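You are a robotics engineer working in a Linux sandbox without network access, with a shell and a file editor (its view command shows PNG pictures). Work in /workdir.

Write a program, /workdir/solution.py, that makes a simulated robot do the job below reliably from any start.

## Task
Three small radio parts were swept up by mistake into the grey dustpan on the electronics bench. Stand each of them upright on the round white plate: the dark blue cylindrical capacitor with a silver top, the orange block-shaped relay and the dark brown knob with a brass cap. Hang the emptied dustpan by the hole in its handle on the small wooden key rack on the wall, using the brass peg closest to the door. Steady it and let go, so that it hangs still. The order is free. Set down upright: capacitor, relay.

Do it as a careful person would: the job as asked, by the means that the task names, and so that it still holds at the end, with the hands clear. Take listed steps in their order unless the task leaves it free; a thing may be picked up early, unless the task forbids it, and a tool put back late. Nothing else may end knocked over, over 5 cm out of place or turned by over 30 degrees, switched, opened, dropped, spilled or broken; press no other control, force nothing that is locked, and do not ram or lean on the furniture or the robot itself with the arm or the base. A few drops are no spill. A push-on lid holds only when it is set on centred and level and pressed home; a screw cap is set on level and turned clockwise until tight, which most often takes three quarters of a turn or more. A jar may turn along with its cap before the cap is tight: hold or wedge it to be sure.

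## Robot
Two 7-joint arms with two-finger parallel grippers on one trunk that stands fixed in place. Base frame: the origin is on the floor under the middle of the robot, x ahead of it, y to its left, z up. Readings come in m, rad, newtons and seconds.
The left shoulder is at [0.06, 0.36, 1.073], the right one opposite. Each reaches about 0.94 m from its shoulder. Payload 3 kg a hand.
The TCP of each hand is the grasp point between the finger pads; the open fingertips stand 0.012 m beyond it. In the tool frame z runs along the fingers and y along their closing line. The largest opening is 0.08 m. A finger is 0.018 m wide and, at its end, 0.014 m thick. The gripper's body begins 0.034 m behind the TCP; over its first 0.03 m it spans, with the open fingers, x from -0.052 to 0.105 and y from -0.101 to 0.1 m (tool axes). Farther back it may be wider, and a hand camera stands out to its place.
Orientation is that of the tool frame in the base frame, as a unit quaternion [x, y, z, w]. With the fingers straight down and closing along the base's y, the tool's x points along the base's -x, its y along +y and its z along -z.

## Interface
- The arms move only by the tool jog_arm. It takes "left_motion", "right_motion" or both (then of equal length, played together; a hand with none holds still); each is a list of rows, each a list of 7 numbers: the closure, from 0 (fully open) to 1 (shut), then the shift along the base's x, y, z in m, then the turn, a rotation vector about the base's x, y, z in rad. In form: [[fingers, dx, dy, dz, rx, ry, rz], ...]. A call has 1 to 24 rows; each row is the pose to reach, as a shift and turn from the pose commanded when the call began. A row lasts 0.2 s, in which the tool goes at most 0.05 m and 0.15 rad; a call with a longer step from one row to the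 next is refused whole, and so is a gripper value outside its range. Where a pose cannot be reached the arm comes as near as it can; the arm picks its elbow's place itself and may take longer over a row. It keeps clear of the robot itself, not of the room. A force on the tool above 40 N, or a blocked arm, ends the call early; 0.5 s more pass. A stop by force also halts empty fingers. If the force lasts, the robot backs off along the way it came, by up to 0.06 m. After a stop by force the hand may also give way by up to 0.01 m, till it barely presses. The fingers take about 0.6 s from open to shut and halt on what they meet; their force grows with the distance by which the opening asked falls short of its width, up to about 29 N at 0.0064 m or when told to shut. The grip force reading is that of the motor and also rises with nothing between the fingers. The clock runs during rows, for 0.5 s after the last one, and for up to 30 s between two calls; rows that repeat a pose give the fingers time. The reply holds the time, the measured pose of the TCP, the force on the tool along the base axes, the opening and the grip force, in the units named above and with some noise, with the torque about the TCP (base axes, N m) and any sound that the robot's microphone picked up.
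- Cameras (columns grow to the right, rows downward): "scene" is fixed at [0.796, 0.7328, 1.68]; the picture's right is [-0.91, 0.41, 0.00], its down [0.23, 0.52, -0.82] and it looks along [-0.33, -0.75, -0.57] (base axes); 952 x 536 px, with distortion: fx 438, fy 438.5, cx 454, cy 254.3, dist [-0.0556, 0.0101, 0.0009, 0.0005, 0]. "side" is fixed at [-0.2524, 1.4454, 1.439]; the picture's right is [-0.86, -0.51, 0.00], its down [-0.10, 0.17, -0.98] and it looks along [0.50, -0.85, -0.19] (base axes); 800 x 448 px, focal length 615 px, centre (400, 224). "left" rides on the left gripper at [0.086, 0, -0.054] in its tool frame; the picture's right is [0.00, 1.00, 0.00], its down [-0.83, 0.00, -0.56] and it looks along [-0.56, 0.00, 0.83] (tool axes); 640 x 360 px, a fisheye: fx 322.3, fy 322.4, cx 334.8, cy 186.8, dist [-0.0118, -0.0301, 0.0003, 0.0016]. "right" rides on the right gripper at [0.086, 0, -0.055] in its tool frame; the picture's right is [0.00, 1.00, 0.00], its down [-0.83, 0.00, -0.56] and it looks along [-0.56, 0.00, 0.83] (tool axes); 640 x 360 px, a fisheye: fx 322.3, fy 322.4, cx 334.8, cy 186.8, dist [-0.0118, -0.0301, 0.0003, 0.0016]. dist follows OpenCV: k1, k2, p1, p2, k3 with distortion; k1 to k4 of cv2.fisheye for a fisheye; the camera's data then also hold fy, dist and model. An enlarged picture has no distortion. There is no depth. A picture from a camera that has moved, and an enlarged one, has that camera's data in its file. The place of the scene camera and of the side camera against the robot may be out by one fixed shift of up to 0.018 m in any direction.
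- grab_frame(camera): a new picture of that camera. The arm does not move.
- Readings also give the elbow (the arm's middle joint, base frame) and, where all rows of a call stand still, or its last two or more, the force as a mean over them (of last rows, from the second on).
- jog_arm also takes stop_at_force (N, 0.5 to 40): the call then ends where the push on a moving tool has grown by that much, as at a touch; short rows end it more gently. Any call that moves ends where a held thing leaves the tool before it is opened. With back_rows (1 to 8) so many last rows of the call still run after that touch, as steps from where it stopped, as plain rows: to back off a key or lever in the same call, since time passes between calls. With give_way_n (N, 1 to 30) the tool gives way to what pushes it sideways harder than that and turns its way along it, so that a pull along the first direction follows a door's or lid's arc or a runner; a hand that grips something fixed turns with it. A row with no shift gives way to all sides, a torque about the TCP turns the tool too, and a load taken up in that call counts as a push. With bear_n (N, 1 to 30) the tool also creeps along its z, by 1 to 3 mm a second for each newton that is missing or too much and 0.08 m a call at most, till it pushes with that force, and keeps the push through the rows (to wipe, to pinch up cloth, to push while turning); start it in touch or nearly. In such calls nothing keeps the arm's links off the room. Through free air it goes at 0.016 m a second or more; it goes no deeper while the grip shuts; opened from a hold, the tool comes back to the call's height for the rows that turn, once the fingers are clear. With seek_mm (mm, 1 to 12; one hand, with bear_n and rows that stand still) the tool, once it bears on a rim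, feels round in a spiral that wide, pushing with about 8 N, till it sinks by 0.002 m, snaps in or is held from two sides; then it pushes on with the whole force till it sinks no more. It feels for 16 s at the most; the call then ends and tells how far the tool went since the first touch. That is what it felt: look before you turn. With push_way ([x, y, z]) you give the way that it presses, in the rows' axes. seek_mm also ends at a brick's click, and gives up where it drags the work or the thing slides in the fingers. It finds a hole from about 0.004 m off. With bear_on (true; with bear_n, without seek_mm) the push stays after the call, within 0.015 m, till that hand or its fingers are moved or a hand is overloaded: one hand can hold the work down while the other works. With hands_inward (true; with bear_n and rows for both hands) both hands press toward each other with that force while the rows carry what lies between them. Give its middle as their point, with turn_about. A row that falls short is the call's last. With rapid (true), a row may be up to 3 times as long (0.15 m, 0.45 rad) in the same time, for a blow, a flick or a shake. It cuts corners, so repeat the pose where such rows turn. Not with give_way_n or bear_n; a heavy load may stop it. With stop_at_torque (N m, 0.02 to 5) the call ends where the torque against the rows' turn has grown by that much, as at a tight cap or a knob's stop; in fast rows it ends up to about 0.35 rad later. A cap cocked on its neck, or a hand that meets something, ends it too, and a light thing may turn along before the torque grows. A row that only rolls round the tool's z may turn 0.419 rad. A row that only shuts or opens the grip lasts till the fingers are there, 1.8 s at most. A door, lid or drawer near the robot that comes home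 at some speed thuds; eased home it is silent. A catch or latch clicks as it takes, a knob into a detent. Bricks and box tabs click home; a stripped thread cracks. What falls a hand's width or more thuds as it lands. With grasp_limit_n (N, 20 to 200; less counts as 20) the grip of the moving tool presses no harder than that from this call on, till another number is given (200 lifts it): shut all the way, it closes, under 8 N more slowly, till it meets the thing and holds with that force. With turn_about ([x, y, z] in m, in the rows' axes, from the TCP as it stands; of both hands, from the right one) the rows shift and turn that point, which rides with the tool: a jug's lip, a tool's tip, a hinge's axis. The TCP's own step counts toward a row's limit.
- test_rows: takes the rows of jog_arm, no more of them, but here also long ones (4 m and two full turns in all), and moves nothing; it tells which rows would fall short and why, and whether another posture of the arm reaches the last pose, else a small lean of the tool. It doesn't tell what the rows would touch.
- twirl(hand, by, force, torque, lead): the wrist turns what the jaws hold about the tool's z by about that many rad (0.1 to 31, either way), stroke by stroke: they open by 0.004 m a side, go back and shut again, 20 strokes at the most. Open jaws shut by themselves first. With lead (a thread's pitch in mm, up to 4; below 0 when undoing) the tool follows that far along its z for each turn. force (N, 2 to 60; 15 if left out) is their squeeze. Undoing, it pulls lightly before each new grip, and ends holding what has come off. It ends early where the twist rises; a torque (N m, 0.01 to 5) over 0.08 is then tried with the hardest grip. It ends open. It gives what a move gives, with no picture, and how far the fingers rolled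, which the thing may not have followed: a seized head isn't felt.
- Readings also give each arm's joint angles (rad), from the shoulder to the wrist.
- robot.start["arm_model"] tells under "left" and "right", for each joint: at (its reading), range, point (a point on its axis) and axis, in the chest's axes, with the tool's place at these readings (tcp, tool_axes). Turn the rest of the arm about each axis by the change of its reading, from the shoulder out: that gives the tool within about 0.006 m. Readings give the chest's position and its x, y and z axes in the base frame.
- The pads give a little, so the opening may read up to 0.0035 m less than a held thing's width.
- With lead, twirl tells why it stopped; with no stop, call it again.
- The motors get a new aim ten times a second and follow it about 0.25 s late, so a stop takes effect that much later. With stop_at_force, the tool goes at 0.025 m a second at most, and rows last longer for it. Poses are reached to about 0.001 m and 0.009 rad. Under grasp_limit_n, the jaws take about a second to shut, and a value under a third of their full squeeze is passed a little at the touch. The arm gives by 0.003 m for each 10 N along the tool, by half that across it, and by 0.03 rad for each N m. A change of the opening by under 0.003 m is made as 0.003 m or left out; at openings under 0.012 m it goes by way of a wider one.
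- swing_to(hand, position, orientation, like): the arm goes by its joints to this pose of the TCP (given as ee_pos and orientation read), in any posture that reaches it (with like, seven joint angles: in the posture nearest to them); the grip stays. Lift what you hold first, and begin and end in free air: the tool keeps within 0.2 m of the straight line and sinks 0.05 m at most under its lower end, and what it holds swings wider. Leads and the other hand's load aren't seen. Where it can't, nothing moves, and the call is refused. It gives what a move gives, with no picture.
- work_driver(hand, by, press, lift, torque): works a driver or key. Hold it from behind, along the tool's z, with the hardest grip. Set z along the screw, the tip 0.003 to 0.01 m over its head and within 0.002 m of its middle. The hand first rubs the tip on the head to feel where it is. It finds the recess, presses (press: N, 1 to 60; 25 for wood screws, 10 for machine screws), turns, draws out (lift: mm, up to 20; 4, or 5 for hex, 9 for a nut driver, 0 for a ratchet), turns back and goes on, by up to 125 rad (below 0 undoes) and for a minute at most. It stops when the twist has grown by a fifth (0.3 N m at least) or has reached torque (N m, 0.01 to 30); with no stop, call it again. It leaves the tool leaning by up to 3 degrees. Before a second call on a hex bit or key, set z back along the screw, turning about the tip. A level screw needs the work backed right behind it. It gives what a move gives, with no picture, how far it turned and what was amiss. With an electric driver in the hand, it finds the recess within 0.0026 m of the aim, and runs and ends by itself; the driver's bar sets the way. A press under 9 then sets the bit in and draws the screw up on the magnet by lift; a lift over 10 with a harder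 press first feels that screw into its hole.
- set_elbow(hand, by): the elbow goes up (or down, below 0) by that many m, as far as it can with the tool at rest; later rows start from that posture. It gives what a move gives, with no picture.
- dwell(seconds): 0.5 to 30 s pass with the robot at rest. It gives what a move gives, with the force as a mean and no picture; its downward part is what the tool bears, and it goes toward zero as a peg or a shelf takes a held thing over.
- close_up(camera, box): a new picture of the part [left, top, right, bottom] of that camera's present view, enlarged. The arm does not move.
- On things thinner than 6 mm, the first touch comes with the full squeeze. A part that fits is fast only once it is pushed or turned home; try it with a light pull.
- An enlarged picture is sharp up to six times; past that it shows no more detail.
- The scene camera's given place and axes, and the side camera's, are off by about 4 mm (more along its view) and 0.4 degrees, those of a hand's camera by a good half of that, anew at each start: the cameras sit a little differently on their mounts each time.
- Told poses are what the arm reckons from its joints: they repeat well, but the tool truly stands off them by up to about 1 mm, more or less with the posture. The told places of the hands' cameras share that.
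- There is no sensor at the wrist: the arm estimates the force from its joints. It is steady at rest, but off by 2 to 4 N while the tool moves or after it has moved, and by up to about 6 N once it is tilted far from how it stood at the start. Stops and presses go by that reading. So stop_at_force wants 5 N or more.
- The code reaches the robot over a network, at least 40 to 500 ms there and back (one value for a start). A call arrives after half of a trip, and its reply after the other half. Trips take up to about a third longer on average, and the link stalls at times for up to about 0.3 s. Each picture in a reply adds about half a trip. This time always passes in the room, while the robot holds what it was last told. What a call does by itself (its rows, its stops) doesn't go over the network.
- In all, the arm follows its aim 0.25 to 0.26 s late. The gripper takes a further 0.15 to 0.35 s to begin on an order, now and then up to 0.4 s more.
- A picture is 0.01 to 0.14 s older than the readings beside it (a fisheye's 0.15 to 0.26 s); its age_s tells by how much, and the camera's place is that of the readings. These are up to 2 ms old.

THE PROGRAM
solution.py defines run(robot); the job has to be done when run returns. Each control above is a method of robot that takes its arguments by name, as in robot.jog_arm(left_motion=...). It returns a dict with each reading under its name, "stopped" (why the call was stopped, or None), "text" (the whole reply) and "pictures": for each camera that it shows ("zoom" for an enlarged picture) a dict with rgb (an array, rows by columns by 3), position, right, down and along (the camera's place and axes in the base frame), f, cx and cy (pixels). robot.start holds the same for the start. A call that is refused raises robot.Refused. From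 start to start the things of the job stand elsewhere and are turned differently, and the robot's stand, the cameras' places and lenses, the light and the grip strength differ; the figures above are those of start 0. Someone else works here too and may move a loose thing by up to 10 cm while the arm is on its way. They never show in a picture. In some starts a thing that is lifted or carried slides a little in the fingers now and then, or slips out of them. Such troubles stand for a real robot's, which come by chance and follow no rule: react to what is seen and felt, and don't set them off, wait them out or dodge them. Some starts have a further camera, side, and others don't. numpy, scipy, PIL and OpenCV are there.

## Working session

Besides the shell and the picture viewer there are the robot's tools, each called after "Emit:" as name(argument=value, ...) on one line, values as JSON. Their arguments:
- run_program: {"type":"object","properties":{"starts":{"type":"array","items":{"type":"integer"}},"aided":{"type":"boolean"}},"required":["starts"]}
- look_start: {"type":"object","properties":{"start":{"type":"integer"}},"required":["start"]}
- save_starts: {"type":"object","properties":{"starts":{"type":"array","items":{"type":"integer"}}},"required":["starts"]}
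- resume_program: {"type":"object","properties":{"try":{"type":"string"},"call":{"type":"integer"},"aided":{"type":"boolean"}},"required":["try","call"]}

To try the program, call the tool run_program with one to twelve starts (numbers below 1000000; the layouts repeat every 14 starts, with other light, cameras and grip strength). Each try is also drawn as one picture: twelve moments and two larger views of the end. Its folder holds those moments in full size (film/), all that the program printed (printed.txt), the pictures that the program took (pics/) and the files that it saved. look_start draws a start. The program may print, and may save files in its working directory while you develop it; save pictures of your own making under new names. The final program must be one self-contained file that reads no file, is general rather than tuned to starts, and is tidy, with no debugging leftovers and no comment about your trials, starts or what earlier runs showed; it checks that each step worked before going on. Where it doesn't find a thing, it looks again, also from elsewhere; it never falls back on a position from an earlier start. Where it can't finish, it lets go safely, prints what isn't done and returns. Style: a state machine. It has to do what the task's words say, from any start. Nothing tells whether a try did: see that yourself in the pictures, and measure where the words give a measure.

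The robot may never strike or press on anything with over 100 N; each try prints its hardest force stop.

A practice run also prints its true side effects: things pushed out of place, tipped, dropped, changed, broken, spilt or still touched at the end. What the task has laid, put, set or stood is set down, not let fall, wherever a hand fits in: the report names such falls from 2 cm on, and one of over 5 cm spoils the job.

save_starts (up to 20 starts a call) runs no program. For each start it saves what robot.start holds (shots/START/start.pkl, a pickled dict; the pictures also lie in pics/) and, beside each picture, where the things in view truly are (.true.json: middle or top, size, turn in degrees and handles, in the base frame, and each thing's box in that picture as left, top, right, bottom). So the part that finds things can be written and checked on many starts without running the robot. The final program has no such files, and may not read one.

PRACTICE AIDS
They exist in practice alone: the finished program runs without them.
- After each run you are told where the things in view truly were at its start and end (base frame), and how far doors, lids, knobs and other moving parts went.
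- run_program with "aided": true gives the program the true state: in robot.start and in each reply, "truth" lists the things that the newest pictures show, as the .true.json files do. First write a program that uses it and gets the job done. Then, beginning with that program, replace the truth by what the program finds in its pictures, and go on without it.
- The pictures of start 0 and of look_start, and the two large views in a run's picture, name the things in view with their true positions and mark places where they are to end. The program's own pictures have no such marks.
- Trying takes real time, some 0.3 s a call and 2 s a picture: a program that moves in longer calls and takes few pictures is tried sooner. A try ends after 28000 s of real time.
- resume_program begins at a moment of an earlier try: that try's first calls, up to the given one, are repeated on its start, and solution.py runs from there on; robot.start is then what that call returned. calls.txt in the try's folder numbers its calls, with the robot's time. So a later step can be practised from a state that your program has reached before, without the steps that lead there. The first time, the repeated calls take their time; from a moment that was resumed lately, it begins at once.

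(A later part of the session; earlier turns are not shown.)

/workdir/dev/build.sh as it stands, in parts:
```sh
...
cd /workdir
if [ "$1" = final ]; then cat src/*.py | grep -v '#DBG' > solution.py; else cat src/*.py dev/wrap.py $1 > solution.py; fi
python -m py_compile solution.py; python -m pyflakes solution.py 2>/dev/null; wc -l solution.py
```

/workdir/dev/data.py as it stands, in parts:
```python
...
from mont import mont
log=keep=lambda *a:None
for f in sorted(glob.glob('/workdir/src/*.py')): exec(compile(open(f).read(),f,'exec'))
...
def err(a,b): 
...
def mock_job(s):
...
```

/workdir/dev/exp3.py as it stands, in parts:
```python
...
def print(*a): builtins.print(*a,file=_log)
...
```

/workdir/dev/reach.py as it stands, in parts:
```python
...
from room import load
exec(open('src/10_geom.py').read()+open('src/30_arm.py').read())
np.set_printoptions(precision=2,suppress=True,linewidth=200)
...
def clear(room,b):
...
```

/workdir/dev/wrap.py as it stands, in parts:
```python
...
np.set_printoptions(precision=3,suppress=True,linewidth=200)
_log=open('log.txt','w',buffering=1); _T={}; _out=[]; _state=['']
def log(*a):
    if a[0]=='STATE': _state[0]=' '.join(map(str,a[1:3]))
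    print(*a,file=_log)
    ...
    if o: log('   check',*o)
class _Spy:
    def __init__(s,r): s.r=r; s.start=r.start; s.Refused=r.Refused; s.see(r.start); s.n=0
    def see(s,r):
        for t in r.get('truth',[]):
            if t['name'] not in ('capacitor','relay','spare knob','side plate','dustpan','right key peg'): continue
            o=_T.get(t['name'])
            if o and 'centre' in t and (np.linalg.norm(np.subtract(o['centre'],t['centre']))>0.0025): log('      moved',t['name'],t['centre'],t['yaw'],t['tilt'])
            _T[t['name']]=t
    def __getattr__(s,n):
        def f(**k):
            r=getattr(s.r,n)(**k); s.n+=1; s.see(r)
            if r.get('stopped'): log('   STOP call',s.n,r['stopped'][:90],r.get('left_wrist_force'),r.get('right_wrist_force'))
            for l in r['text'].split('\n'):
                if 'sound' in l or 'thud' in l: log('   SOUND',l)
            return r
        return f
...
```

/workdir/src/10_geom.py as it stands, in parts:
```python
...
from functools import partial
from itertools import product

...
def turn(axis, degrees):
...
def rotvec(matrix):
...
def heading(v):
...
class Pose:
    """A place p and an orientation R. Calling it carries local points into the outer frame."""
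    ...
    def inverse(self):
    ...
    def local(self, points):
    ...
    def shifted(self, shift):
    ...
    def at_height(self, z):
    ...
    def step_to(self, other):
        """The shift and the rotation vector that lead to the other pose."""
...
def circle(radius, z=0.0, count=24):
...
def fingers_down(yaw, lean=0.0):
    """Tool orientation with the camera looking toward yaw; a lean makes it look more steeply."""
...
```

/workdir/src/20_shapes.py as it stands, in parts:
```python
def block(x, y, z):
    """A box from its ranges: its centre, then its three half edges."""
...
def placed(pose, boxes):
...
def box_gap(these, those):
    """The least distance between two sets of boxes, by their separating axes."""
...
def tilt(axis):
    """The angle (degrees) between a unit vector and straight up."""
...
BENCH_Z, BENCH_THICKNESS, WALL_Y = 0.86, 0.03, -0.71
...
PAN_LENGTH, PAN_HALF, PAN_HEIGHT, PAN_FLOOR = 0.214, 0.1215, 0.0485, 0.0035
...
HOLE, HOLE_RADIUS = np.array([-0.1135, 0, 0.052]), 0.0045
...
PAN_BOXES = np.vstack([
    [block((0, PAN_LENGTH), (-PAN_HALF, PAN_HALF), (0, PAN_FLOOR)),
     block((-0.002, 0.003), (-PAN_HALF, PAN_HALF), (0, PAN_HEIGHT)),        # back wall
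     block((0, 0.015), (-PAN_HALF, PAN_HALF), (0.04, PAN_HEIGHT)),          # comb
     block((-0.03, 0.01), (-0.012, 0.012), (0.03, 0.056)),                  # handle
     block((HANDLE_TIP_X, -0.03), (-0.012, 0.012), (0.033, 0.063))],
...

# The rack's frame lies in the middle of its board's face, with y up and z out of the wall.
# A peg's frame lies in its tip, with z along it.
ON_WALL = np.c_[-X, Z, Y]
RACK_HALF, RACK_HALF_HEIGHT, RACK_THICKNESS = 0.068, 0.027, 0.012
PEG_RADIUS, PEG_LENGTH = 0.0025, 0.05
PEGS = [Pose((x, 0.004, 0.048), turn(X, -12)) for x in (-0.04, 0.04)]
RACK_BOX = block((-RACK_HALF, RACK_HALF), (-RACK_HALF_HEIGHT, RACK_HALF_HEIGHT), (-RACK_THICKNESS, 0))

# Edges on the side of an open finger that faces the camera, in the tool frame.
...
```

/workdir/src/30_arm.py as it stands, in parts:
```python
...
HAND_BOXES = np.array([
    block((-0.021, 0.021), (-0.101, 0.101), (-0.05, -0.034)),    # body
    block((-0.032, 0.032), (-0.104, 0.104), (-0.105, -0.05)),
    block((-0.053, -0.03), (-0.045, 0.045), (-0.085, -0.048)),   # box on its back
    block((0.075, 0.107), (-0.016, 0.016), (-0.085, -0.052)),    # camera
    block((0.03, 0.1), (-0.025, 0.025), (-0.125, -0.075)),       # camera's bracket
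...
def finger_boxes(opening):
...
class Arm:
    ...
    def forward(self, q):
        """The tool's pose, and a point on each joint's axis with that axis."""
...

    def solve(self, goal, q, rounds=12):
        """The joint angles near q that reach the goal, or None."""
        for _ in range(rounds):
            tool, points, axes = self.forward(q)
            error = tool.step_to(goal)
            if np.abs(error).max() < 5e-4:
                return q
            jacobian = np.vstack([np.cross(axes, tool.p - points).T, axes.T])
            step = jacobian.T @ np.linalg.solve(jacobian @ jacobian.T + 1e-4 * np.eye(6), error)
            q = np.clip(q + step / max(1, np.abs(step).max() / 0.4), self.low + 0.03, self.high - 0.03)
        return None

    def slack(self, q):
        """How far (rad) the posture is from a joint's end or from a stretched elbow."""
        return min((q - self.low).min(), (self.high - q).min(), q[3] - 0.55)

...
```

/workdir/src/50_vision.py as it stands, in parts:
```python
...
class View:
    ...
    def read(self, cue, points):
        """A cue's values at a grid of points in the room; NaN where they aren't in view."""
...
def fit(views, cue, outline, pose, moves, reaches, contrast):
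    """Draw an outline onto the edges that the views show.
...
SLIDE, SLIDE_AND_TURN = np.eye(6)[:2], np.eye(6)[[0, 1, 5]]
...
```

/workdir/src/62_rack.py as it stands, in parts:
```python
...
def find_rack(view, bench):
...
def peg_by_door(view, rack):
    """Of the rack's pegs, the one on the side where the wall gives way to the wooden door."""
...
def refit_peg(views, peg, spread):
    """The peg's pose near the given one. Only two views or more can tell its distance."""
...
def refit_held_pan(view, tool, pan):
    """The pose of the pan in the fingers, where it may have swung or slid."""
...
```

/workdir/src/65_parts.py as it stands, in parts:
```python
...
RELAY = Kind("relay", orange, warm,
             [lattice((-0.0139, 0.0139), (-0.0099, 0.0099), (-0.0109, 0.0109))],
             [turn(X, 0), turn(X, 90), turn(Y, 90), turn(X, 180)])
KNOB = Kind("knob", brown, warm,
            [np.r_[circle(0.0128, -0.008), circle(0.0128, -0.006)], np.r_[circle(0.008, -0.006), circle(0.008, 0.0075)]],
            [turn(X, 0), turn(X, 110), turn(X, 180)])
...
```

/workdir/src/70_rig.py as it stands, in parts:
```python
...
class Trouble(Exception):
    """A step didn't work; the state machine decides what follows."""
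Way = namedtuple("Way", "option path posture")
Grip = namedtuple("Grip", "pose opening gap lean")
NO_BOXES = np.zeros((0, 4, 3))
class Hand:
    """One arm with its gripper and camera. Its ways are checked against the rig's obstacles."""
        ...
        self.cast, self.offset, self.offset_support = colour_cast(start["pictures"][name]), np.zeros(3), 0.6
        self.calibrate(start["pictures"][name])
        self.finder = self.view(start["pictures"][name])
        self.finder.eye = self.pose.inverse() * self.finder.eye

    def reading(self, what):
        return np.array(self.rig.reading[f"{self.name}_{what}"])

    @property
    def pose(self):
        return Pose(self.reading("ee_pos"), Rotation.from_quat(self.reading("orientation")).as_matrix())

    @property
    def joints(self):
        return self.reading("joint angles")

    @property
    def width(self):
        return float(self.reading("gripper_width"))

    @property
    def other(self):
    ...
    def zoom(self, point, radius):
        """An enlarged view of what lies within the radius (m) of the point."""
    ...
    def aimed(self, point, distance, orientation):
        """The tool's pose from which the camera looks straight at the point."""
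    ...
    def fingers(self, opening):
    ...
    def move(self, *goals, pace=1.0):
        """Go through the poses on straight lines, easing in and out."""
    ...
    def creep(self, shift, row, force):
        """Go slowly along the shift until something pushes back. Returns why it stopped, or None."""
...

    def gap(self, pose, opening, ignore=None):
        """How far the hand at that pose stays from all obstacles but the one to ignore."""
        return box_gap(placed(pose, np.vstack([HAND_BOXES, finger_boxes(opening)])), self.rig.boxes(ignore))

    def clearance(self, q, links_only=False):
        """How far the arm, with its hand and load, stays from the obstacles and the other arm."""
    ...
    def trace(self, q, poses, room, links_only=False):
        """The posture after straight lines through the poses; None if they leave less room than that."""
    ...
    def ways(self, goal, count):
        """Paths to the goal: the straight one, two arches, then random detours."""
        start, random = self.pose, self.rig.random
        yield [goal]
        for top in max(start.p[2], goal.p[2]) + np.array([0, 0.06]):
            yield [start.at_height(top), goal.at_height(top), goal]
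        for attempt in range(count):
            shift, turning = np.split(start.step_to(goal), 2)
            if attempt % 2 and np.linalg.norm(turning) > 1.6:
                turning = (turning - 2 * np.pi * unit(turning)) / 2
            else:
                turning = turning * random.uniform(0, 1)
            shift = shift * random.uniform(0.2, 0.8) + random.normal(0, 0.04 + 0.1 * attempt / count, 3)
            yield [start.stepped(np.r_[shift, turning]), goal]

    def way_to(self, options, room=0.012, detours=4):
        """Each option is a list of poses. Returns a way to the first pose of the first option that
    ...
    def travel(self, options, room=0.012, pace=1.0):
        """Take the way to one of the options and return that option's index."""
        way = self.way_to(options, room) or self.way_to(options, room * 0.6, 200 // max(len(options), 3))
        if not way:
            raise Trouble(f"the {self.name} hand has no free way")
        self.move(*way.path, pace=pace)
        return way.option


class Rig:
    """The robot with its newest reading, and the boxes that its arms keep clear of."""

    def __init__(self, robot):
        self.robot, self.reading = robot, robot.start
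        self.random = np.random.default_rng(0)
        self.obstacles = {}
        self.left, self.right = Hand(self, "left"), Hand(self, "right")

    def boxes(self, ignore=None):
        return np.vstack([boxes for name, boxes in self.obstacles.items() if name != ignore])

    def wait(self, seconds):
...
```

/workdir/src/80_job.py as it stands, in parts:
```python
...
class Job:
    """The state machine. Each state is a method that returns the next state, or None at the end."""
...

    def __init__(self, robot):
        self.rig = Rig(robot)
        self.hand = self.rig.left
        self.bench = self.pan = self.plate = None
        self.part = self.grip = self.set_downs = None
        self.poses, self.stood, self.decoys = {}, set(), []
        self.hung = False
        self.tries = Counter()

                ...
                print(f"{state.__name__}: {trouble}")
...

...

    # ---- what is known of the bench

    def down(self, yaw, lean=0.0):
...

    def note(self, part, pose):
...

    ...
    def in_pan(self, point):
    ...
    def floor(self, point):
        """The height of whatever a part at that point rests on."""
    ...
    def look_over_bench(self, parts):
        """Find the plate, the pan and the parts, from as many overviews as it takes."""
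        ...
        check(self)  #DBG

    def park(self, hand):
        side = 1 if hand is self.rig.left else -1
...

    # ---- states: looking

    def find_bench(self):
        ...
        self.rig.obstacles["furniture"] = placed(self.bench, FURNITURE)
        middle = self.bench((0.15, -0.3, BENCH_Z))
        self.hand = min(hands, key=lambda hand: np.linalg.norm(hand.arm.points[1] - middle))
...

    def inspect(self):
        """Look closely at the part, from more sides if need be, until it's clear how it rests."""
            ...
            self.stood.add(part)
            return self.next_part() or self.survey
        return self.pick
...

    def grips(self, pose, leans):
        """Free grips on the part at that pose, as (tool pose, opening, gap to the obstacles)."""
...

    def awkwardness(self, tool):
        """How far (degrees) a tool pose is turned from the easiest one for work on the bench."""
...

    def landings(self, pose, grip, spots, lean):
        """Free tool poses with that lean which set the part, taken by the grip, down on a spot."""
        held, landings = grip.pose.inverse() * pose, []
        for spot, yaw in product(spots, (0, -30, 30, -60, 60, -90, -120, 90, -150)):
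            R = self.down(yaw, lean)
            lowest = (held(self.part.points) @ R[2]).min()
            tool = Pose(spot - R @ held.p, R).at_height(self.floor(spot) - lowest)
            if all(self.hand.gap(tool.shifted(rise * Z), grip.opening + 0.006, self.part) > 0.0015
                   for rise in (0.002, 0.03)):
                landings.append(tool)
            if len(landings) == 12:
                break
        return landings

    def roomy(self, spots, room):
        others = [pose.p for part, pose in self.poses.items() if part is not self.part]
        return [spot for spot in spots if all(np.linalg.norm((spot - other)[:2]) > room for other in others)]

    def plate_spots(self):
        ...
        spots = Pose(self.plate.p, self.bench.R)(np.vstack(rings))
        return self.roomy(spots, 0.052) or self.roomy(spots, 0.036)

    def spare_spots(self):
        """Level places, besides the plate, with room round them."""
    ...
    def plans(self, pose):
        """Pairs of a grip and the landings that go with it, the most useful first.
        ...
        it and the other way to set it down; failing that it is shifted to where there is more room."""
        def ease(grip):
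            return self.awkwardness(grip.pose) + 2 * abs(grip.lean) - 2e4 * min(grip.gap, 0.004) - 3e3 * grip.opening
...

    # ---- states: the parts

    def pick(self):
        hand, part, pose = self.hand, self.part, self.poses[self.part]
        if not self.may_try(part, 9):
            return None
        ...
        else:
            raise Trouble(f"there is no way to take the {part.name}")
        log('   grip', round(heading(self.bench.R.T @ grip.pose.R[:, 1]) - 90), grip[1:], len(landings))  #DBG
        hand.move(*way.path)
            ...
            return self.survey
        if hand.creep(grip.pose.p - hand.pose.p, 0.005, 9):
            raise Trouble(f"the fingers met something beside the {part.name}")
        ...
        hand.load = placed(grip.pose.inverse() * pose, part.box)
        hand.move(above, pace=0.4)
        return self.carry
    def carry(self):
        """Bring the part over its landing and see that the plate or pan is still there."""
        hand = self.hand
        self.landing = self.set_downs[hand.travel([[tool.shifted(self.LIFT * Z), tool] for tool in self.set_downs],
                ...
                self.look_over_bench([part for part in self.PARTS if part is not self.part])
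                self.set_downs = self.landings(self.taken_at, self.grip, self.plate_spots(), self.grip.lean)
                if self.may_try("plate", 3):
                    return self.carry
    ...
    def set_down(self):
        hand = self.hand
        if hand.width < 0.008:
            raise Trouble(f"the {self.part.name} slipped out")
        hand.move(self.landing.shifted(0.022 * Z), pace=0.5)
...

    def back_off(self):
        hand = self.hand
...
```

```bash
cd /workdir && python - <<'E'
s=open('src/30_arm.py').read()
s=s.replace('''    def solve(self, goal, q, rounds=12):
        """The joint angles near q that reach the goal, or None."""
        for _ in range(rounds):
            tool, points, axes = self.forward(q)
            error = tool.step_to(goal)
            if np.abs(error).max() < 5e-4:
                return q
            jacobian = np.vstack([np.cross(axes, tool.p - points).T, axes.T])
''','''    def jacobian(self, q):
        tool, points, axes = self.forward(q)
        return tool, np.vstack([np.cross(axes, tool.p - points).T, axes.T])

    def solve(self, goal, q, rounds=12):
        """The joint angles near q that reach the goal, or None."""
        for _ in range(rounds):
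            tool, jacobian = self.jacobian(q)
            error = tool.step_to(goal)
            if np.abs(error).max() < 5e-4:
                return q
''')
s=s.replace('''    def slack(self, q):''','''    def swivels(self, q, side):
        """Postures, step by step, as the elbow swings to one side with the tool at rest."""
        tool, way = self.forward(q)[0], side * np.eye(7)[2]
        for _ in range(16):
            idle = np.linalg.svd(self.jacobian(q)[1])[2][-1]
            way = idle * np.sign(idle @ way)
            q = self.solve(tool, q + 0.2 * way)
            if q is None:
                return
            yield q

    def slack(self, q):''')
open('src/30_arm.py','w').write(s)
E
cat > dev/t10.py <<'E'
from data import *
for s in range(14):
    j,T=mock_job(s); h=j.hand; j.park(h.other)
    B=j.bench
    print(s,h.name,'yaw',round(heading(B.R[:,0])),'robot',B.local((0,0,0))[:2],'plate',B.local(j.plate.p)[:2],'pan',err(j.pan,B))
    if s not in (0,3,4,7,13): continue
    h.travel([[h.aimed(j.poses[KNOB].p,0.2,j.down(-50))]])
    q0=h.joints; qs=list(h.arm.swivels(q0,-1))[::-1]+[q0]+list(h.arm.swivels(q0,1))
    for q in qs[::4]:
        o=[]
        for sp in Pose(j.plate.p,B.R)(np.r_[circle(0.04,count=6),[[0,0,0]]]):
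            t=Pose(sp,j.down(-20)).at_height(0.883)
            a=h.trace(q,[t.shifted(0.062*Z)],-1,True); b=a if a is None else h.trace(a,[t],-1,True)
            o.append(None if b is None else round(1e3*min(h.clearance(a,True),h.clearance(b,True))))
        print('    ',np.round(q[:3],1),round(1e3*h.clearance(q)),o)
E
cd dev && python t10.py
```

```text
0 left yaw 45 robot [-0.398 -0.009] plate [ 0.093 -0.463] pan [ 111.9 -189.     0.1]
     [ 1.6 -1.1 -1.4] 53 [23, 23, 23, None, None, None, 23]
     [ 1.5 -0.6 -1.3] 53 [None, None, None, None, None, None, None]
     [ 1.2 -0.3 -1.1] 53 [23, 23, 23, 23, 23, 23, 23]
     [ 0.6 -0.2 -0.6] 53 [23, 23, 23, 23, 23, 23, 23]
     [ 0.1 -0.1  0. ] 53 [23, 23, 23, 23, 23, 23, 23]
     [-0.5 -0.2  0.6] 53 [23, 23, 23, 23, 23, 23, 23]
     [-1.  -0.3  1.1] 53 [23, 23, 23, 23, 23, 23, 23]
     [-1.3 -0.6  1.3] 53 [23, 23, 23, 23, 23, 23, 23]
     [-1.5 -1.1  1.4] 53 [23, 23, 23, 23, 23, 23, 23]
1 left yaw 45 robot [-0.4   -0.056] plate [ 0.089 -0.439] pan [ 109.2 -184.9    0.1]
2 left yaw 45 robot [-0.402 -0.013] plate [ 0.088 -0.488] pan [ 107.6 -192.7    0. ]
3 left yaw 45 robot [-0.45  -0.011] plate [ 0.093 -0.507] pan [ 109.5 -191.    -0.1]
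     [ 1.6 -0.8 -1.5] 54 [None, None, None, None, None, None, None]
     [ 1.5 -0.4 -1.5] 54 [None, None, None, None, None, None, None]
     [ 1.1 -0.1 -1.1] 54 [23, 23, 23, 23, 8, 23, 23]
     [ 0.6 -0.  -0.6] 54 [23, 23, 23, 23, 8, 23, 23]
     [ 0. -0.  0.] 54 [23, 23, 23, 23, 8, 23, 23]
     [-0.6 -0.   0.6] 54 [23, 23, 23, 23, 8, 23, 23]
     [-1.1 -0.1  1.1] 54 [23, 23, 23, 23, 8, 23, 23]
     [-1.5 -0.4  1.5] 54 [23, 23, 23, 23, 8, 23, 23]
     [-1.6 -0.9  1.5] 54 [23, 23, 23, 23, 8, 23, 23]
4 right yaw 0 robot [-0.408 -0.106] plate [ 0.089 -0.448] pan [ 100.3 -189.4   -0.4]
     [ 1.6  0.9 -1.4] 54 [21, 25, 25, 23, 23, 9, 23]
     [ 1.4  0.5 -1. ] 54 [-12, -3, -11, -42, -29, -19, 1]
     [ 1.   0.3 -0.5] 54 [-12, -1, 25, 23, -2, -1, 15]
     [0.5 0.3 0.1] 54 [-12, 0, 25, 23, 13, 1, 16]
     [-0.   0.4  0.6] 52 [-12, 1, 25, 23, 18, 0, 16]
     [-0.4  0.6  1.1] -11 [-31, -27, -47, -65, -65, -48, -48]
     [-0.6  1.   1.5] -65 [-75, -75, -75, -75, -75, -75, -75]
5 left yaw 45 robot [-0.299  0.04 ] plate [ 0.085 -0.473] pan [ 109.5 -190.8   -0.1]
6 left yaw 45 robot [-0.398  0.039] plate [ 0.097 -0.438] pan [ 112.1 -190.     0.1]
7 left yaw 45 robot [-0.351 -0.057] plate [ 0.077 -0.444] pan [ 108.4 -186.8    0.1]
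     [ 1.5 -1.4 -1.3] 54 [23, 26, 26, 23, 23, 23, 23]
     [ 1.3 -0.9 -1.2] 54 [23, 26, 26, None, None, None, 23]
     [ 1.  -0.6 -0.9] 54 [23, 26, 26, 23, 23, 23, 23]
     [ 0.5 -0.4 -0.5] 54 [23, 26, 26, 23, 23, 23, 23]
     [ 0.  -0.4  0.1] 54 [23, 26, 26, 23, 23, 23, 23]
     [-0.5 -0.4  0.6] 54 [23, 26, 26, 23, 23, 23, 23]
     [-0.9 -0.6  1. ] 54 [23, 26, 26, 23, 23, 23, 23]
     [-1.2 -1.1  1.2] 54 [23, 26, 26, 23, 23, 23, 23]
     [-1.4 -1.6  1.2] 54 [23, 26, 26, 23, 23, 23, 23]
8 left yaw 45 robot [-0.394 -0.013] plate [ 0.101 -0.484] pan [ 114.9 -194.1   -0.1]
9 left yaw 45 robot [-0.398 -0.063] plate [ 0.094 -0.467] pan [ 111.2 -192.2    0.1]
10 left yaw 45 robot [-0.349 -0.065] plate [ 0.098 -0.502] pan [ 110.2 -194.1    0.1]
11 left yaw 45 robot [-0.348 -0.059] plate [ 0.096 -0.433] pan [ 111.  -189.6   -0. ]
12 left yaw 45 robot [-0.407 -0.116] plate [ 0.111 -0.444] pan [ 102.7 -195.9    0. ]
13 left yaw 45 robot [-0.449 -0.057] plate [ 0.119 -0.444] pan [ 110.6 -188.1   -0.1]
     [ 1.5 -1.3 -1.3] 54 [12, 26, 26, 23, 23, 23, 23]
     [ 1.4 -0.8 -1.4] 54 [23, 26, 26, 23, 23, 23, 23]
     [ 1.1 -0.4 -1.2] 54 [23, 26, 26, 23, 23, 23, 23]
     [ 0.6 -0.2 -0.7] 54 [23, 26, 26, 23, 23, 23, 23]
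     [ 0.1 -0.1 -0.1] 54 [23, 26, 26, 23, 23, 23, 23]
     [-0.5 -0.2  0.4] 54 [23, 26, 26, 23, 23, 23, 23]
     [-1.  -0.2  1. ] 54 [23, 26, 26, 23, 23, 23, 23]
     [-1.4 -0.5  1.3] 54 [23, 26, 26, 23, 23, 23, 23]
     [-1.6 -1.   1.4] 54 [23, 26, 26, 23, 23, 23, 23]
```

```bash
cd /workdir && cp -r src /tmp/src_v1 && python - <<'E'
s=open('src/10_geom.py').read()
s=s.replace('from itertools import product','from itertools import islice, product, takewhile')
open('src/10_geom.py','w').write(s)

s=open('src/70_rig.py').read()
s=s.replace('"pose opening gap lean"','"pose path opening gap lean"')
s=s.replace('if attempt % 2 and np.linalg.norm(turning) > 1.6:','if attempt % 2 and abs(turning[2]) > max(1.6, 0.9 * np.linalg.norm(turning)):')
s=s.replace('''    def gap(self, pose, opening, ignore=None):
        """How far the hand at that pose stays from all obstacles but the one to ignore."""
        return box_gap(placed(pose, np.vstack([HAND_BOXES, finger_boxes(opening)])), self.rig.boxes(ignore))
''','''    def gap(self, pose, opening, ignore=None, load=NO_BOXES):
        """How far the hand at that pose stays from all obstacles but the one to ignore."""
        return box_gap(placed(pose, np.vstack([HAND_BOXES, finger_boxes(opening), load])), self.rig.boxes(ignore))
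''')
s=s.replace('''        self.move(*way.path, pace=pace)
        return way.option
''','''        self.move(*way.path, pace=pace)
        return way.option

    def untwist(self):
        """Swing the elbow back if the upper arm has crept round in the course of many moves."""
        tool, twist = self.pose, self.joints[2]
        if abs(twist) > 1.0:
            postures = takewhile(lambda q: abs(q[2]) > 0.3 and self.clearance(q) > 0.02,
                                 self.arm.swivels(self.joints, -np.sign(twist)))
            for q in list(postures)[2::3]:
                self.rig.reading = self.rig.robot.swing_to(
                    hand=self.name, position=tool.p.tolist(), like=q.tolist(),
                    orientation=Rotation.from_matrix(tool.R).as_quat().tolist())
                log('   untwist', q, self.joints)  #DBG
''')
s=s.replace('''    @property
    def other(self):''','''    @property
    def holding(self):
        return self.closure == 1 and self.width > 0.008

    @property
    def other(self):''')
open('src/70_rig.py','w').write(s)

s=open('src/80_job.py').read()
a=s.index('    def __init__(self, robot):'); b=s.index('    # ---- what is known of the bench')
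s=s[:a]+'''    # Looks at the wall: the place along it and the height (bench frame), and the distance.
    WALL_VIEWS = [(-0.12, 1.3, 0.3), (-0.15, 1.45, 0.4), (0.05, 1.45, 0.35), (-0.3, 1.25, 0.35)]

    def __init__(self, robot):
        self.rig = Rig(robot)
        self.hand = self.bench_hand = self.wall_hand = self.rig.left
        self.bench = self.pan = self.plate = self.peg = None
        self.part = self.taken_at = self.grip = self.set_downs = self.landing = None
        self.pan_grip = self.pan_lift = None
        self.poses, self.stood, self.decoys = {}, set(), []
        self.hung = False
        self.tries = Counter()

    def run(self):
        state = self.find_bench
        while state:
            log('STATE', state.__name__, self.part and self.part.name, self.rig.reading['time_s'], round(time.process_time()))  #DBG
            try:
                state = state()
            except (Trouble, self.rig.robot.Refused) as trouble:
                print(f"{state.__name__}: {trouble}")
                log('TROUBLE', trouble)  #DBG
                if state == self.give_up:
                    break
                state = self.back_off if self.may_try("recovery", 20) else self.give_up
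        undone = [f"the {part.name} doesn't stand on the plate" for part in self.PARTS if part not in self.stood]
        undone += [] if self.hung else ["the dustpan doesn't hang on its peg"]
        print("Not done: " + "; ".join(undone) if undone else "Done.")

    def may_try(self, what, times):
        self.tries[what] += 1
        return self.tries[what] <= times

'''+s[b:]
a=s.index('    def park(self, hand):'); b=s.index('    # ---- states: looking')
s=s[:a]+'''    def use(self, hand):
        """Go on with this hand, open, and park the other out of its way."""
        places = [(0.3, -0.3), (0.22, -0.3), (0.25, -0.2)] if hand is self.rig.left else [(0.3, 0.5), (0.3, 0.3)]
        hand.other.travel([[Pose((*place, 1.42), fingers_down(0))] for place in places], room=0.025)
        hand.other.untwist()
        hand.fingers(Hand.OPENING)
        self.hand = hand

'''+s[b:]
a=s.index("        middle = self.bench((0.15, -0.3, BENCH_Z))"); b=s.index('    def inspect(self):')
s=s[:a]+'''        self.bench_hand, self.wall_hand = (
            min(hands, key=lambda hand: np.linalg.norm(hand.arm.points[1] - place))
            for place in self.bench([(0.15, -0.3, BENCH_Z), (0, WALL_Y, BENCH_Z)]))
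        return self.survey

    def survey(self):
        """Look over the bench and choose what to do next."""
        self.use(self.bench_hand)
        self.look_over_bench(self.PARTS)
        self.hand.untwist()
        if self.next_part():
            return self.inspect
        if len(self.poses) < len(self.PARTS) and self.may_try("search", 2):
            self.decoys.clear()
            return self.survey
        if self.hung or any(self.in_pan(pose.p) for pose in self.poses.values()):
            return None
        return self.pick_pan if self.peg else self.find_peg

    def next_part(self):
        """Choose the next part to see to, if there is one."""
        self.part = next((part for part in self.PARTS if part in self.poses and part not in self.stood
                          and self.tries[part] < 10), None)
        return self.part

'''+s[b:]
s=s.replace("return self.next_part() or self.survey","return self.inspect if self.next_part() else self.survey")
a=s.index('    def grips(self, pose, leans):'); b=s.index('    def awkwardness')
s=s[:a]+'''    def grips(self, pose, leans, cramped=False):
        """Free grips on the part at that pose, the easiest first.

        A cramped grip takes the part higher up or with the edge of the pads, and slides in from the side."""
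        part, up = self.part, pose.R[:, 2]
        if part is not RELAY and abs(up[2]) > 0.9:
            yaws = heading((self.pan if self.in_pan(pose.p) else self.bench).R[:, 0]) + np.arange(0, 360, 22.5)
        else:
            yaws = heading(up if abs(up[2]) < 0.7 else pose.R[:, 0]) + np.arange(0, 360, 90)
        point = pose.p + 0.004 * up
        point[2] = max(self.floor(pose.p) + self.GRIP_HEIGHT, pose.p[2] + 0.004)
        high = np.clip(pose(part.points)[:, 2].max() + 0.005 - point[2], 0, 0.007)
        offsets = list(product((0, 0.005, -0.005, 0.009, -0.009), (0, high)))[1:] if cramped else [(0, 0)]
        grips = []
        for yaw, lean, (aside, rise) in product(yaws, leans, offsets):
            if abs(aside) > 0.005 and aside * lean <= 0:
                continue
            outward = np.sign(aside) * turn(Z, yaw)[:, 0]
            tool = Pose(point + abs(aside) * outward + rise * Z, fingers_down(yaw, lean))
            near = tool.shifted(0.018 * outward + 0.004 * Z)
            path = [near.at_height(tool.p[2] + self.LIFT), *([near] if aside else []), tool]
            held = tool.inverse() * pose
            for opening in np.ptp(held(part.points)[:, 1]) + np.array([0.016, 0.007]):
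                gap = self.hand.gap(tool, opening, part)
                for height in (0.01, 0.025) if gap > 0.001 else ():
                    gap = min(gap, self.hand.gap(near.shifted(height * Z), opening, part, placed(held, part.box)))
                if gap > 0.001:
                    grips.append(Grip(tool, path, opening, gap, lean))
        return sorted(grips, key=lambda grip: self.awkwardness(grip.pose) + 2 * abs(grip.lean) - 3e3 * grip.opening
                      + 1e4 * np.linalg.norm(grip.pose.p - point) - 2e4 * min(grip.gap, 0.004))

'''+s[b:]
a=s.index('    def landings(self'); b=s.index('    def roomy')
s=s[:a]+'''    def landings(self, pose, grip, spots, lean):
        """Free tool poses with that lean which set the part, taken by the grip, down on a spot."""
        held = grip.pose.inverse() * pose
        for yaws in ((0, -30, 30, -60), (60, -90, -120, 90, -150)):
            for spot, yaw in product(spots, yaws):
                R = self.down(yaw, lean)
                lowest = (held(self.part.points) @ R[2]).min()
                tool = Pose(spot - R @ held.p, R).at_height(self.floor(spot) - lowest)
                if all(self.hand.gap(tool.shifted(rise * Z), grip.opening + 0.006, self.part) > 0.0015
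                       for rise in (0.002, 0.03)):
                    yield tool

    def in_reach(self, posture, landings):
        """The first few of the landings that the arm can get to from that posture."""
        return list(islice((tool for tool in landings if self.hand.trace(
            posture, [tool.shifted(self.LIFT * Z), tool], 0.01, links_only=True) is not None), 8))

'''+s[b:]
s=s.replace("return self.roomy(spots, 0.052) or self.roomy(spots, 0.036)","return self.roomy(spots, 0.052) + self.roomy(spots, 0.034)")
a=s.index('        def ease(grip):'); b=s.index('    # ---- states: the parts')
s=s[:a]+'''        lying = tilt(pose.R[:, 2])
        for first, second in ((-28, 46), (46, -28), (-20, 46), (-28, 38), (38, -28), (46, -20)) if lying > 55 else ():
            for grip in self.grips(pose, [first]):
                if tilt(fingers_down(0, second) @ grip.pose.R.T @ pose.R[:, 2]) < lying - 55:
                    yield grip, self.landings(pose, grip, self.spare_spots() + self.plate_spots()[:3], second)
        spots = self.plate_spots() if lying < 25 else self.spare_spots()
        for cramped in (False, True):
            for grip in self.grips(pose, (0, 20, -20), cramped)[:40]:
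                landings = self.landings(pose, grip, spots, grip.lean)
                yield grip, landings if lying < 25 else self.rig.random.permutation(list(landings))

'''+s[b:]
a=s.index("        if not self.may_try(part, 9):"); b=s.index("        else:\n            raise Trouble(f\"there is no way to take")
s=s[:a]+'''        self.tries[part] += 1
        for grip, landings in self.plans(pose):
            way = hand.way_to([grip.path])
            landings = way and self.in_reach(way.posture, landings)
            if landings:
                break
'''+s[b:]
s=s.replace("grip[1:], len(landings))","grip[2:], len(grip.path), len(landings))")
s=s.replace("if hand.creep(grip.pose.p - hand.pose.p, 0.005, 9):","if any(hand.creep(tool.p - hand.pose.p, 0.005, 9) for tool in grip.path[1:]):")
s=s.replace("hand.move(above, pace=0.4)","hand.move(*grip.path[-2::-1], pace=0.4)")
s=s.replace("""                self.set_downs = self.landings(self.taken_at, self.grip, self.plate_spots(), self.grip.lean)
""","""                landings = self.landings(self.taken_at, self.grip, self.plate_spots(), self.grip.lean)
                self.set_downs = list(islice(landings, 40))
""")
s=s.replace("""        if hand.width < 0.008:
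            raise Trouble(f"the {self.part.name} slipped out")""","""        if not hand.holding:
            raise Trouble(f"the {self.part.name} slipped out")""")
a=s.index('    def back_off(self):')
s=s[:a]+'''    # ---- planning for the pan

    def at_peg(self, offset):
        """The tool's pose that holds the pan as it will hang, its hole that far from the peg's tip."""
        return self.peg * Pose(offset, turn(Z, -90)) * Pose(-HOLE) * self.pan_grip

    def pan_lifts(self):
        """Pairs of a grip on the handle and a path that takes it and tips the pan up about its lip.

        Tipped up, the pan's weight twists it less in the fingers."""
        for (lean, slope), draw in product(((12, 30), (2, 30), (2, 20), (-10, 25), (-10, 10), (-25, 10)),
                                           (0.04, 0.08, 0.12)):
            grip = handle_grip(lean)
            pans = [self.pan * Pose((PAN_LENGTH - part * draw, 0, part * 0.004), turn(Y, part * slope))
                    * Pose(-PAN_LENGTH * X) for part in np.linspace(0, 1, 4)]
            yield grip, [pan * grip for pan in (self.pan.shifted(0.07 * Z), *pans, pans[-1].shifted(0.04 * Z))]

    def measure_pan(self):
        """See how the pan sits in the fingers. Returns the view."""
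        hand = self.hand
        view = hand.look()
        pan, support = refit_held_pan(view, hand.pose, hand.pose * self.pan_grip.inverse())
        log('   held', np.degrees(rotvec(self.pan_grip.R @ hand.pose.R.T @ pan.R)), pan.local(hand.pose.p) * 1e3, round(support, 2))  #DBG
        if not hand.holding or support < 0.5:
            raise Trouble("the dustpan isn't to be seen in the fingers")
        self.pan_grip = pan.inverse() * hand.pose
        hand.load = placed(self.pan_grip.inverse(), PAN_BOXES)
        return view

    # ---- states: the pan

    def find_peg(self):
        """Find the rack on the wall, then the tip of its peg by the door from two sides."""
        self.use(self.wall_hand)
        hand, facing = self.hand, self.down(-90, -90) @ turn(Z, 180)
        for x, height, distance in self.WALL_VIEWS:
            point = self.bench((x, WALL_Y, height))
            way = hand.way_to([[hand.aimed(point, distance, facing @ turn(Y, nod))] for nod in (0, -20)], 0.025, 40)
            if way:
                hand.move(*way.path)
                view = hand.look()
                rack, support = find_rack(view, self.bench)
                log('   rack', self.bench.local(rack.p), round(support, 2))  #DBG
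                if support > 0.6:
                    break
        else:
            raise Trouble("the key rack isn't to be seen")
        self.rig.obstacles["rack"] = placed(rack, RACK_WITH_PEGS)
        peg, views = peg_by_door(view, rack), []
        for offset in ((0.06, 0.04, 0.15), (0, 0.02, 0.12)):
            hand.travel([[Pose(peg(offset) - facing @ hand.finder.eye.p, facing)]])
            views.append(hand.zoom(peg.p, 0.025))
        peg, support = refit_peg(views, peg, 0.009)
        log('   peg', peg_error(peg), round(support, 2))  #DBG
        if support < 0.65:
            raise Trouble("the peg isn't to be seen")
        self.peg = peg
        return self.pick_pan

    def pick_pan(self):
        self.use(self.wall_hand)
        hand = self.hand
        lift = hand.travel([path for _, path in self.pan_lifts()])
        pan, support = fit([hand.look()], tone, pan_from_behind, self.pan, SLIDE_AND_TURN,
                           (0.01, 0.006, 0.004, 0.003), 0.25)
        log('   lift', lift, 'pan again', pan.step_to(self.pan) * 1e3, round(support, 2))  #DBG
        if support < 0.5:
            raise Trouble("the dustpan isn't where it was")
        self.pan = pan
        self.pan_grip, self.pan_lift = list(self.pan_lifts())[lift]
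        hand.fingers(0.055)
        if hand.creep(self.pan_lift[1].p - hand.pose.p, 0.005, 9):
            raise Trouble("the fingers met something beside the handle")
        hand.move(self.pan_lift[1])
        hand.fingers(0)
        log('   width', hand.width, hand.reading('grasp_force'))  #DBG
        if not 0.017 < hand.width < 0.028:
            hand.fingers(0.055)
            raise Trouble("the fingers missed the handle")
        del self.rig.obstacles["pan"]
        hand.load = placed(self.pan_grip.inverse(), PAN_BOXES)
        hand.move(*self.pan_lift[2:], pace=0.4)
        return self.carry_pan

    def carry_pan(self):
        self.measure_pan()
        self.hand.travel([[self.at_peg((0.07, 0, far))] for far in (0.07, 0.1)], room=0.02, pace=0.6)
        return self.aim

    def aim(self):
        """Find the peg's tip again: past the handle, then through its hole."""
        hand = self.hand
        self.measure_pan()
        eye = self.peg.local(self.at_peg((0, 0, 0))(hand.finder.eye.p))
        for offset in ((0.035, 0, 0.035), 0.022 * eye / eye[2]):
            hand.move(self.at_peg(offset), pace=0.3)
            peg, support = refit_peg([hand.zoom(self.peg.p, 0.012)], self.peg, 0.003)
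            log('   peg', peg_error(peg), round(support, 2))  #DBG
            if support > 0.7:
                self.peg = peg
        return self.thread

    def thread(self):
        """Push the hole over the peg, and see and feel that it is on."""
        hand, out = self.hand, self.peg.R[:, 2]
        self.measure_pan()
        hand.move(self.at_peg((0, 0, 0.018)), pace=0.2)
        hand.creep(self.at_peg((0, 0, -PEG_LENGTH / 2)).p - hand.pose.p, 0.002, 6)
        self.measure_pan()
        hole = self.peg.local((hand.pose * self.pan_grip.inverse())(HOLE))
        log('   hole', hole * 1e3, hand.reading('wrist_force'))  #DBG
        if hole[2] > -0.015 or np.linalg.norm(hole[:2]) > HOLE_RADIUS:
            raise Trouble("the hole missed the peg")
        if not hand.creep(-0.01 * Z, 0.0005, 5):
            raise Trouble("the peg doesn't bear the dustpan")
        log('   hole', self.peg.local((hand.pose * self.pan_grip.inverse())(HOLE)) * 1e3, hand.reading('wrist_force'))  #DBG
        return self.let_go

    def let_go(self):
        """Open the fingers with the pan at rest, draw back and watch until it hangs still."""
        hand = self.hand
        self.rig.wait(0.5)
        hand.fingers(0.03)
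        hand.load = NO_BOXES
        self.rig.wait(1)
        hand.fingers(Hand.OPENING)
        hand.move(hand.pose.shifted(0.11 * self.peg.R[:, 2]), pace=0.3)
        pan = self.at_peg((0, 0, -PEG_LENGTH / 2)) * self.pan_grip.inverse()
        for look in range(12):
            before = pan
            pan, support = fit([hand.look()], tone, pan_from_behind, pan, np.eye(6), (0.01, 0.006, 0.004, 0.003), 0.2)
            log('   hung', self.peg.local(pan(HOLE)) * 1e3, before.step_to(pan) * 1e3, round(support, 2))  #DBG
            if support < 0.4:
                raise Trouble("the dustpan doesn't hang on the peg")
            if look and np.linalg.norm(pan.p - before.p) < 0.0015:
                break
            self.rig.wait(0.5)
        self.hung = True
        self.rig.obstacles["pan"] = placed(pan, PAN_BOXES)
        return self.survey

    # ---- states: trouble

    def at_wall(self):
        return self.peg and np.linalg.norm(self.hand.pose.p - self.peg.p) < 0.1

    def back_off(self):
        """Get clear of whatever is near, and go on according to what the hand holds."""
        hand = self.hand
        self.rig.wait(1)
        if not hand.holding:
            hand.load = NO_BOXES
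        if self.at_wall():
            if not hand.holding:
                return self.let_go
            hand.creep(0.07 * self.peg.R[:, 2], 0.004, 12)
            return self.aim
        if hand.pose.p[2] < BENCH_Z + 0.085:
            hand.move(hand.pose.at_height(BENCH_Z + 0.09), pace=0.5)
        if not hand.holding:
            return self.survey
        return self.carry if self.part else self.carry_pan

    def give_up(self):
        """Put what the hand holds back where it was taken, and let go."""
        hand = self.hand
        if hand.holding:
            if self.at_wall():
                hand.creep(0.07 * self.peg.R[:, 2], 0.004, 12)
            path = self.grip.path if self.part else self.pan_lift[:0:-1]
            hand.travel([path[:1]], pace=0.5)
            hand.move(*path[1:-1], path[-1].shifted(0.004 * Z), pace=0.3)
            hand.creep(-0.01 * Z, 0.001, 5)
            hand.fingers(hand.width + 0.01)
            hand.move(hand.pose.shifted(self.LIFT * Z), pace=0.5)
        return None


def run(robot):
    Job(robot).run()
'''
s=s.replace('hand, out = self.hand, self.peg.R[:, 2]','hand = self.hand').replace('self.down(-90, -90) @ turn(Z, 180)','self.down(90, 90)')
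open('src/80_job.py','w').write(s)

s=open('src/20_shapes.py').read()
s=s.replace('''RACK_BOX = block((-RACK_HALF, RACK_HALF), (-RACK_HALF_HEIGHT, RACK_HALF_HEIGHT), (-RACK_THICKNESS, 0))
''','''RACK_BOX, RACK_WITH_PEGS = (
    block((-RACK_HALF, RACK_HALF), (-RACK_HALF_HEIGHT, RACK_HALF_HEIGHT), (-RACK_THICKNESS, z)) for z in (0, PEG_LENGTH))
''')
s=s.replace('''# The rack's frame lies''','''
def handle_grip(lean):
    """The tool's pose on the handle, in the pan's frame. The camera then sees the hole."""
    return Pose((-0.046, 0, 0.046), fingers_down(0, lean))


# The rack's frame lies''')
open('src/20_shapes.py','w').write(s)
s=open('dev/wrap.py').read()
s=s.replace('class _Spy:','''def peg_error(peg):
    t=_T.get('right key peg')
    if not t: return peg.p
    B=turn(Z,round((t['yaw']+180)/45)*45); return np.round(B.T@(peg.p-t['top']-B@[0,0.0245,0.001])*1e3,1)
class _Spy:''')
s=s.replace("log('   STOP call',s.n,r['stopped'][:90],r.get('left_wrist_force'),r.get('right_wrist_force'))","log('   STOP call',s.n,r['stopped'][:70])")
s=s.replace("    if a[0]=='STATE': _state[0]=' '.join(map(str,a[1:3]))","    if a[0]=='STATE': _state[0]=' '.join(map(str,a[1:3])); a+=('call',_state[1])").replace("_state=['']","_state=['',0]").replace("s.n+=1; s.see(r)","s.n+=1; _state[1]=s.n; s.see(r)")
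open('dev/wrap.py','w').write(s)
E
sed -i 's/log=keep=lambda/log=keep=check=peg_error=lambda/' dev/data.py
cat > dev/t10.py <<'E'
from data import *
for s in range(14):
  for dx in (0,0.07):
    j,T=mock_job(s); B=j.bench; t0=time.time(); o=[]
    j.pan=j.pan*Pose((dx,0.3*dx,0),turn(Z,100*dx)); j.rig.obstacles['pan']=placed(j.pan,PAN_BOXES)
    for k,sp in zip(j.PARTS,j.plate_spots()): j.note(k,Pose(sp))
    try:
        j.use(j.wall_hand); h=j.hand; facing=j.down(90,90)
        w=h.way_to([[h.aimed(B((-0.12,WALL_Y,1.3)),0.3,facing@turn(Y,n))] for n in (0,-20)],0.025,40); o+=[w.option,len(w.path)]; h.move(*w.path)
        rack=B*Pose((-0.07,WALL_Y+0.012,1.33),ON_WALL); j.rig.obstacles['rack']=placed(rack,RACK_WITH_PEGS); peg=j.peg=rack*PEGS[1]
        for offset in ((0.06, 0.04, 0.15), (0, 0.02, 0.12)): h.travel([[Pose(peg(offset) - facing @ h.finder.eye.p, facing)]])
        o+=[np.round(h.joints,1)]
        lift=h.travel([p for _,p in j.pan_lifts()]); j.pan_grip,j.pan_lift=list(j.pan_lifts())[lift]; o+=['lift',divmod(lift,3)]
        h.move(*j.pan_lift[1:]); del j.rig.obstacles['pan']; h.load=placed(j.pan_grip.inverse(),PAN_BOXES)
        w=h.way_to([[j.at_peg((0.07,0,far))] for far in (0.07,0.1)],0.02,40); o+=[w.option,len(w.path)]; h.move(*w.path)
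        h.move(j.at_peg((0,0,-0.025))); o+=[np.round(h.joints,1),round(h.clearance(h.joints,True),3)]
    except Exception as e: o+=[repr(e)]
    print(s,dx,*o,round(time.time()-t0,1))
E
dev/build.sh; cd dev; python t10.py
```

```text
1476 solution.py
0 0 0 1 [ 0.4 -0.1  0.2  2.1 -1.6  1.4 -1.2] lift (3, 0) 0 2 [ 0.5 -0.1 -0.1  2.  -1.3  1.1 -1.4] 0.041 3.0
0 0.07 0 1 [ 0.4 -0.1  0.2  2.1 -1.6  1.4 -1.2] lift (3, 2) 0 2 [ 0.5 -0.1 -0.1  2.  -1.3  1.1 -1.4] 0.041 2.8
1 0 0 1 [ 0.6 -0.1  0.1  2.1 -1.6  1.5 -1.2] lift (3, 0) 0 2 [ 0.6 -0.1 -0.1  2.  -1.3  1.2 -1.4] 0.041 2.9
1 0.07 0 1 [ 0.6 -0.1  0.1  2.1 -1.6  1.5 -1.2] lift (3, 2) 0 2 [ 0.6 -0.1 -0.1  2.  -1.3  1.2 -1.4] 0.041 2.4
2 0 0 1 [ 0.5 -0.1  0.1  2.1 -1.6  1.4 -1.2] lift (3, 0) 0 2 [ 0.6 -0.1 -0.2  2.  -1.3  1.1 -1.4] 0.041 2.9
2 0.07 0 1 [ 0.5 -0.1  0.1  2.1 -1.6  1.4 -1.2] lift (3, 2) 0 2 [ 0.6 -0.1 -0.2  2.  -1.3  1.1 -1.4] 0.041 2.7
3 0 0 1 [ 0.5  0.   0.2  1.9 -1.6  1.4 -1.2] lift (3, 2) 0 2 [ 0.2  0.1  0.3  1.8 -1.3  1.2 -1.4] 0.041 2.5
3 0.07 0 1 [ 0.5  0.   0.2  1.9 -1.6  1.4 -1.2] lift (4, 0) 0 2 [ 0.4  0.1  0.   1.8 -1.3  1.1 -1.4] 0.041 5.6
4 0 0 2 Trouble('the right hand has no free way') 0.9
4 0.07 0 2 Trouble('the right hand has no free way') 1.0
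5 0 0 1 [ 0.6 -0.4 -0.2  2.3 -1.8  1.3 -1.2] lift (0, 0) 0 2 [ 0.7 -0.3 -0.4  2.3 -1.9  1.2 -1.1] 0.062 1.9
5 0.07 0 1 [ 0.6 -0.4 -0.2  2.3 -1.8  1.3 -1.2] lift (3, 0) 0 2 [ 0.8 -0.3 -0.6  2.2 -1.5  1.1 -1.4] 0.041 4.5
6 0 0 1 [ 0.4 -0.1  0.1  2.1 -1.7  1.3 -1.2] lift (3, 0) 0 2 [ 0.5 -0.  -0.2  1.9 -1.3  1.  -1.4] 0.041 2.8
6 0.07 0 1 [ 0.4 -0.1  0.1  2.1 -1.7  1.3 -1.2] lift (3, 2) 0 2 [ 0.5 -0.  -0.2  1.9 -1.3  1.  -1.4] 0.041 3.4
7 0 0 1 [ 0.5 -0.3  0.2  2.3 -1.6  1.5 -1.2] lift (3, 0) 0 2 [ 0.6 -0.3 -0.2  2.2 -1.3  1.2 -1.4] 0.041 3.2
7 0.07 0 1 [ 0.5 -0.3  0.2  2.3 -1.6  1.5 -1.2] lift (3, 2) 0 2 [ 0.6 -0.3 -0.1  2.2 -1.3  1.2 -1.4] 0.041 3.8
8 0 0 1 [ 0.6 -0.1  0.   2.1 -1.6  1.4 -1.2] lift (3, 2) 0 2 [ 0.4 -0.1  0.   2.  -1.3  1.1 -1.4] 0.041 3.8
8 0.07 0 1 [ 0.6 -0.1  0.   2.1 -1.6  1.4 -1.2] lift (3, 2) 0 2 [ 0.7 -0.1 -0.3  2.  -1.3  1.1 -1.4] 0.041 3.4
9 0 0 1 [ 0.6 -0.2  0.1  2.1 -1.6  1.5 -1.2] lift (3, 0) 0 2 [ 0.6 -0.1 -0.1  2.  -1.3  1.2 -1.4] 0.041 2.8
9 0.07 0 1 [ 0.6 -0.2  0.1  2.1 -1.6  1.5 -1.2] lift (3, 2) 0 2 [ 0.7 -0.1 -0.2  2.  -1.3  1.2 -1.4] 0.041 2.5
10 0 0 1 [ 0.5 -0.3  0.2  2.3 -1.6  1.5 -1.2] lift (3, 0) 0 2 [ 0.6 -0.3 -0.1  2.2 -1.3  1.2 -1.4] 0.041 3.2
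10 0.07 0 1 [ 0.5 -0.3  0.2  2.3 -1.6  1.5 -1.2] lift (3, 2) 0 2 [ 0.7 -0.3 -0.2  2.2 -1.3  1.2 -1.4] 0.041 2.9
11 0 0 1 [ 0.5 -0.3  0.2  2.3 -1.6  1.4 -1.2] lift (3, 0) 0 2 [ 0.6 -0.3 -0.1  2.2 -1.3  1.2 -1.4] 0.041 3.4
11 0.07 0 1 [ 0.5 -0.3  0.2  2.3 -1.6  1.4 -1.2] lift (3, 2) 0 2 [ 0.7 -0.3 -0.2  2.2 -1.3  1.2 -1.4] 0.041 3.1
12 0 0 2 [ 0.6 -0.1  0.2  2.1 -1.5  1.6 -1.2] lift (2, 0) 0 2 [ 0.7 -0.1  0.   2.1 -1.5  1.4 -1.2] 0.055 1.7
12 0.07 0 2 [ 0.6 -0.1  0.2  2.1 -1.5  1.6 -1.2] lift (4, 1) 0 2 [ 0.6 -0.1  0.1  2.  -1.2  1.3 -1.3] 0.041 2.3
13 0 0 2 [ 0.6  0.   0.1  1.9 -1.6  1.5 -1.2] lift (4, 1) 0 1 [ 0.4  0.   0.1  1.8 -1.3  1.2 -1.4] 0.041 2.6
13 0.07 0 2 [ 0.6  0.   0.1  1.9 -1.6  1.5 -1.2] lift (4, 1) 0 2 [ 0.5  0.   0.   1.8 -1.3  1.2 -1.4] 0.041 1.8
```

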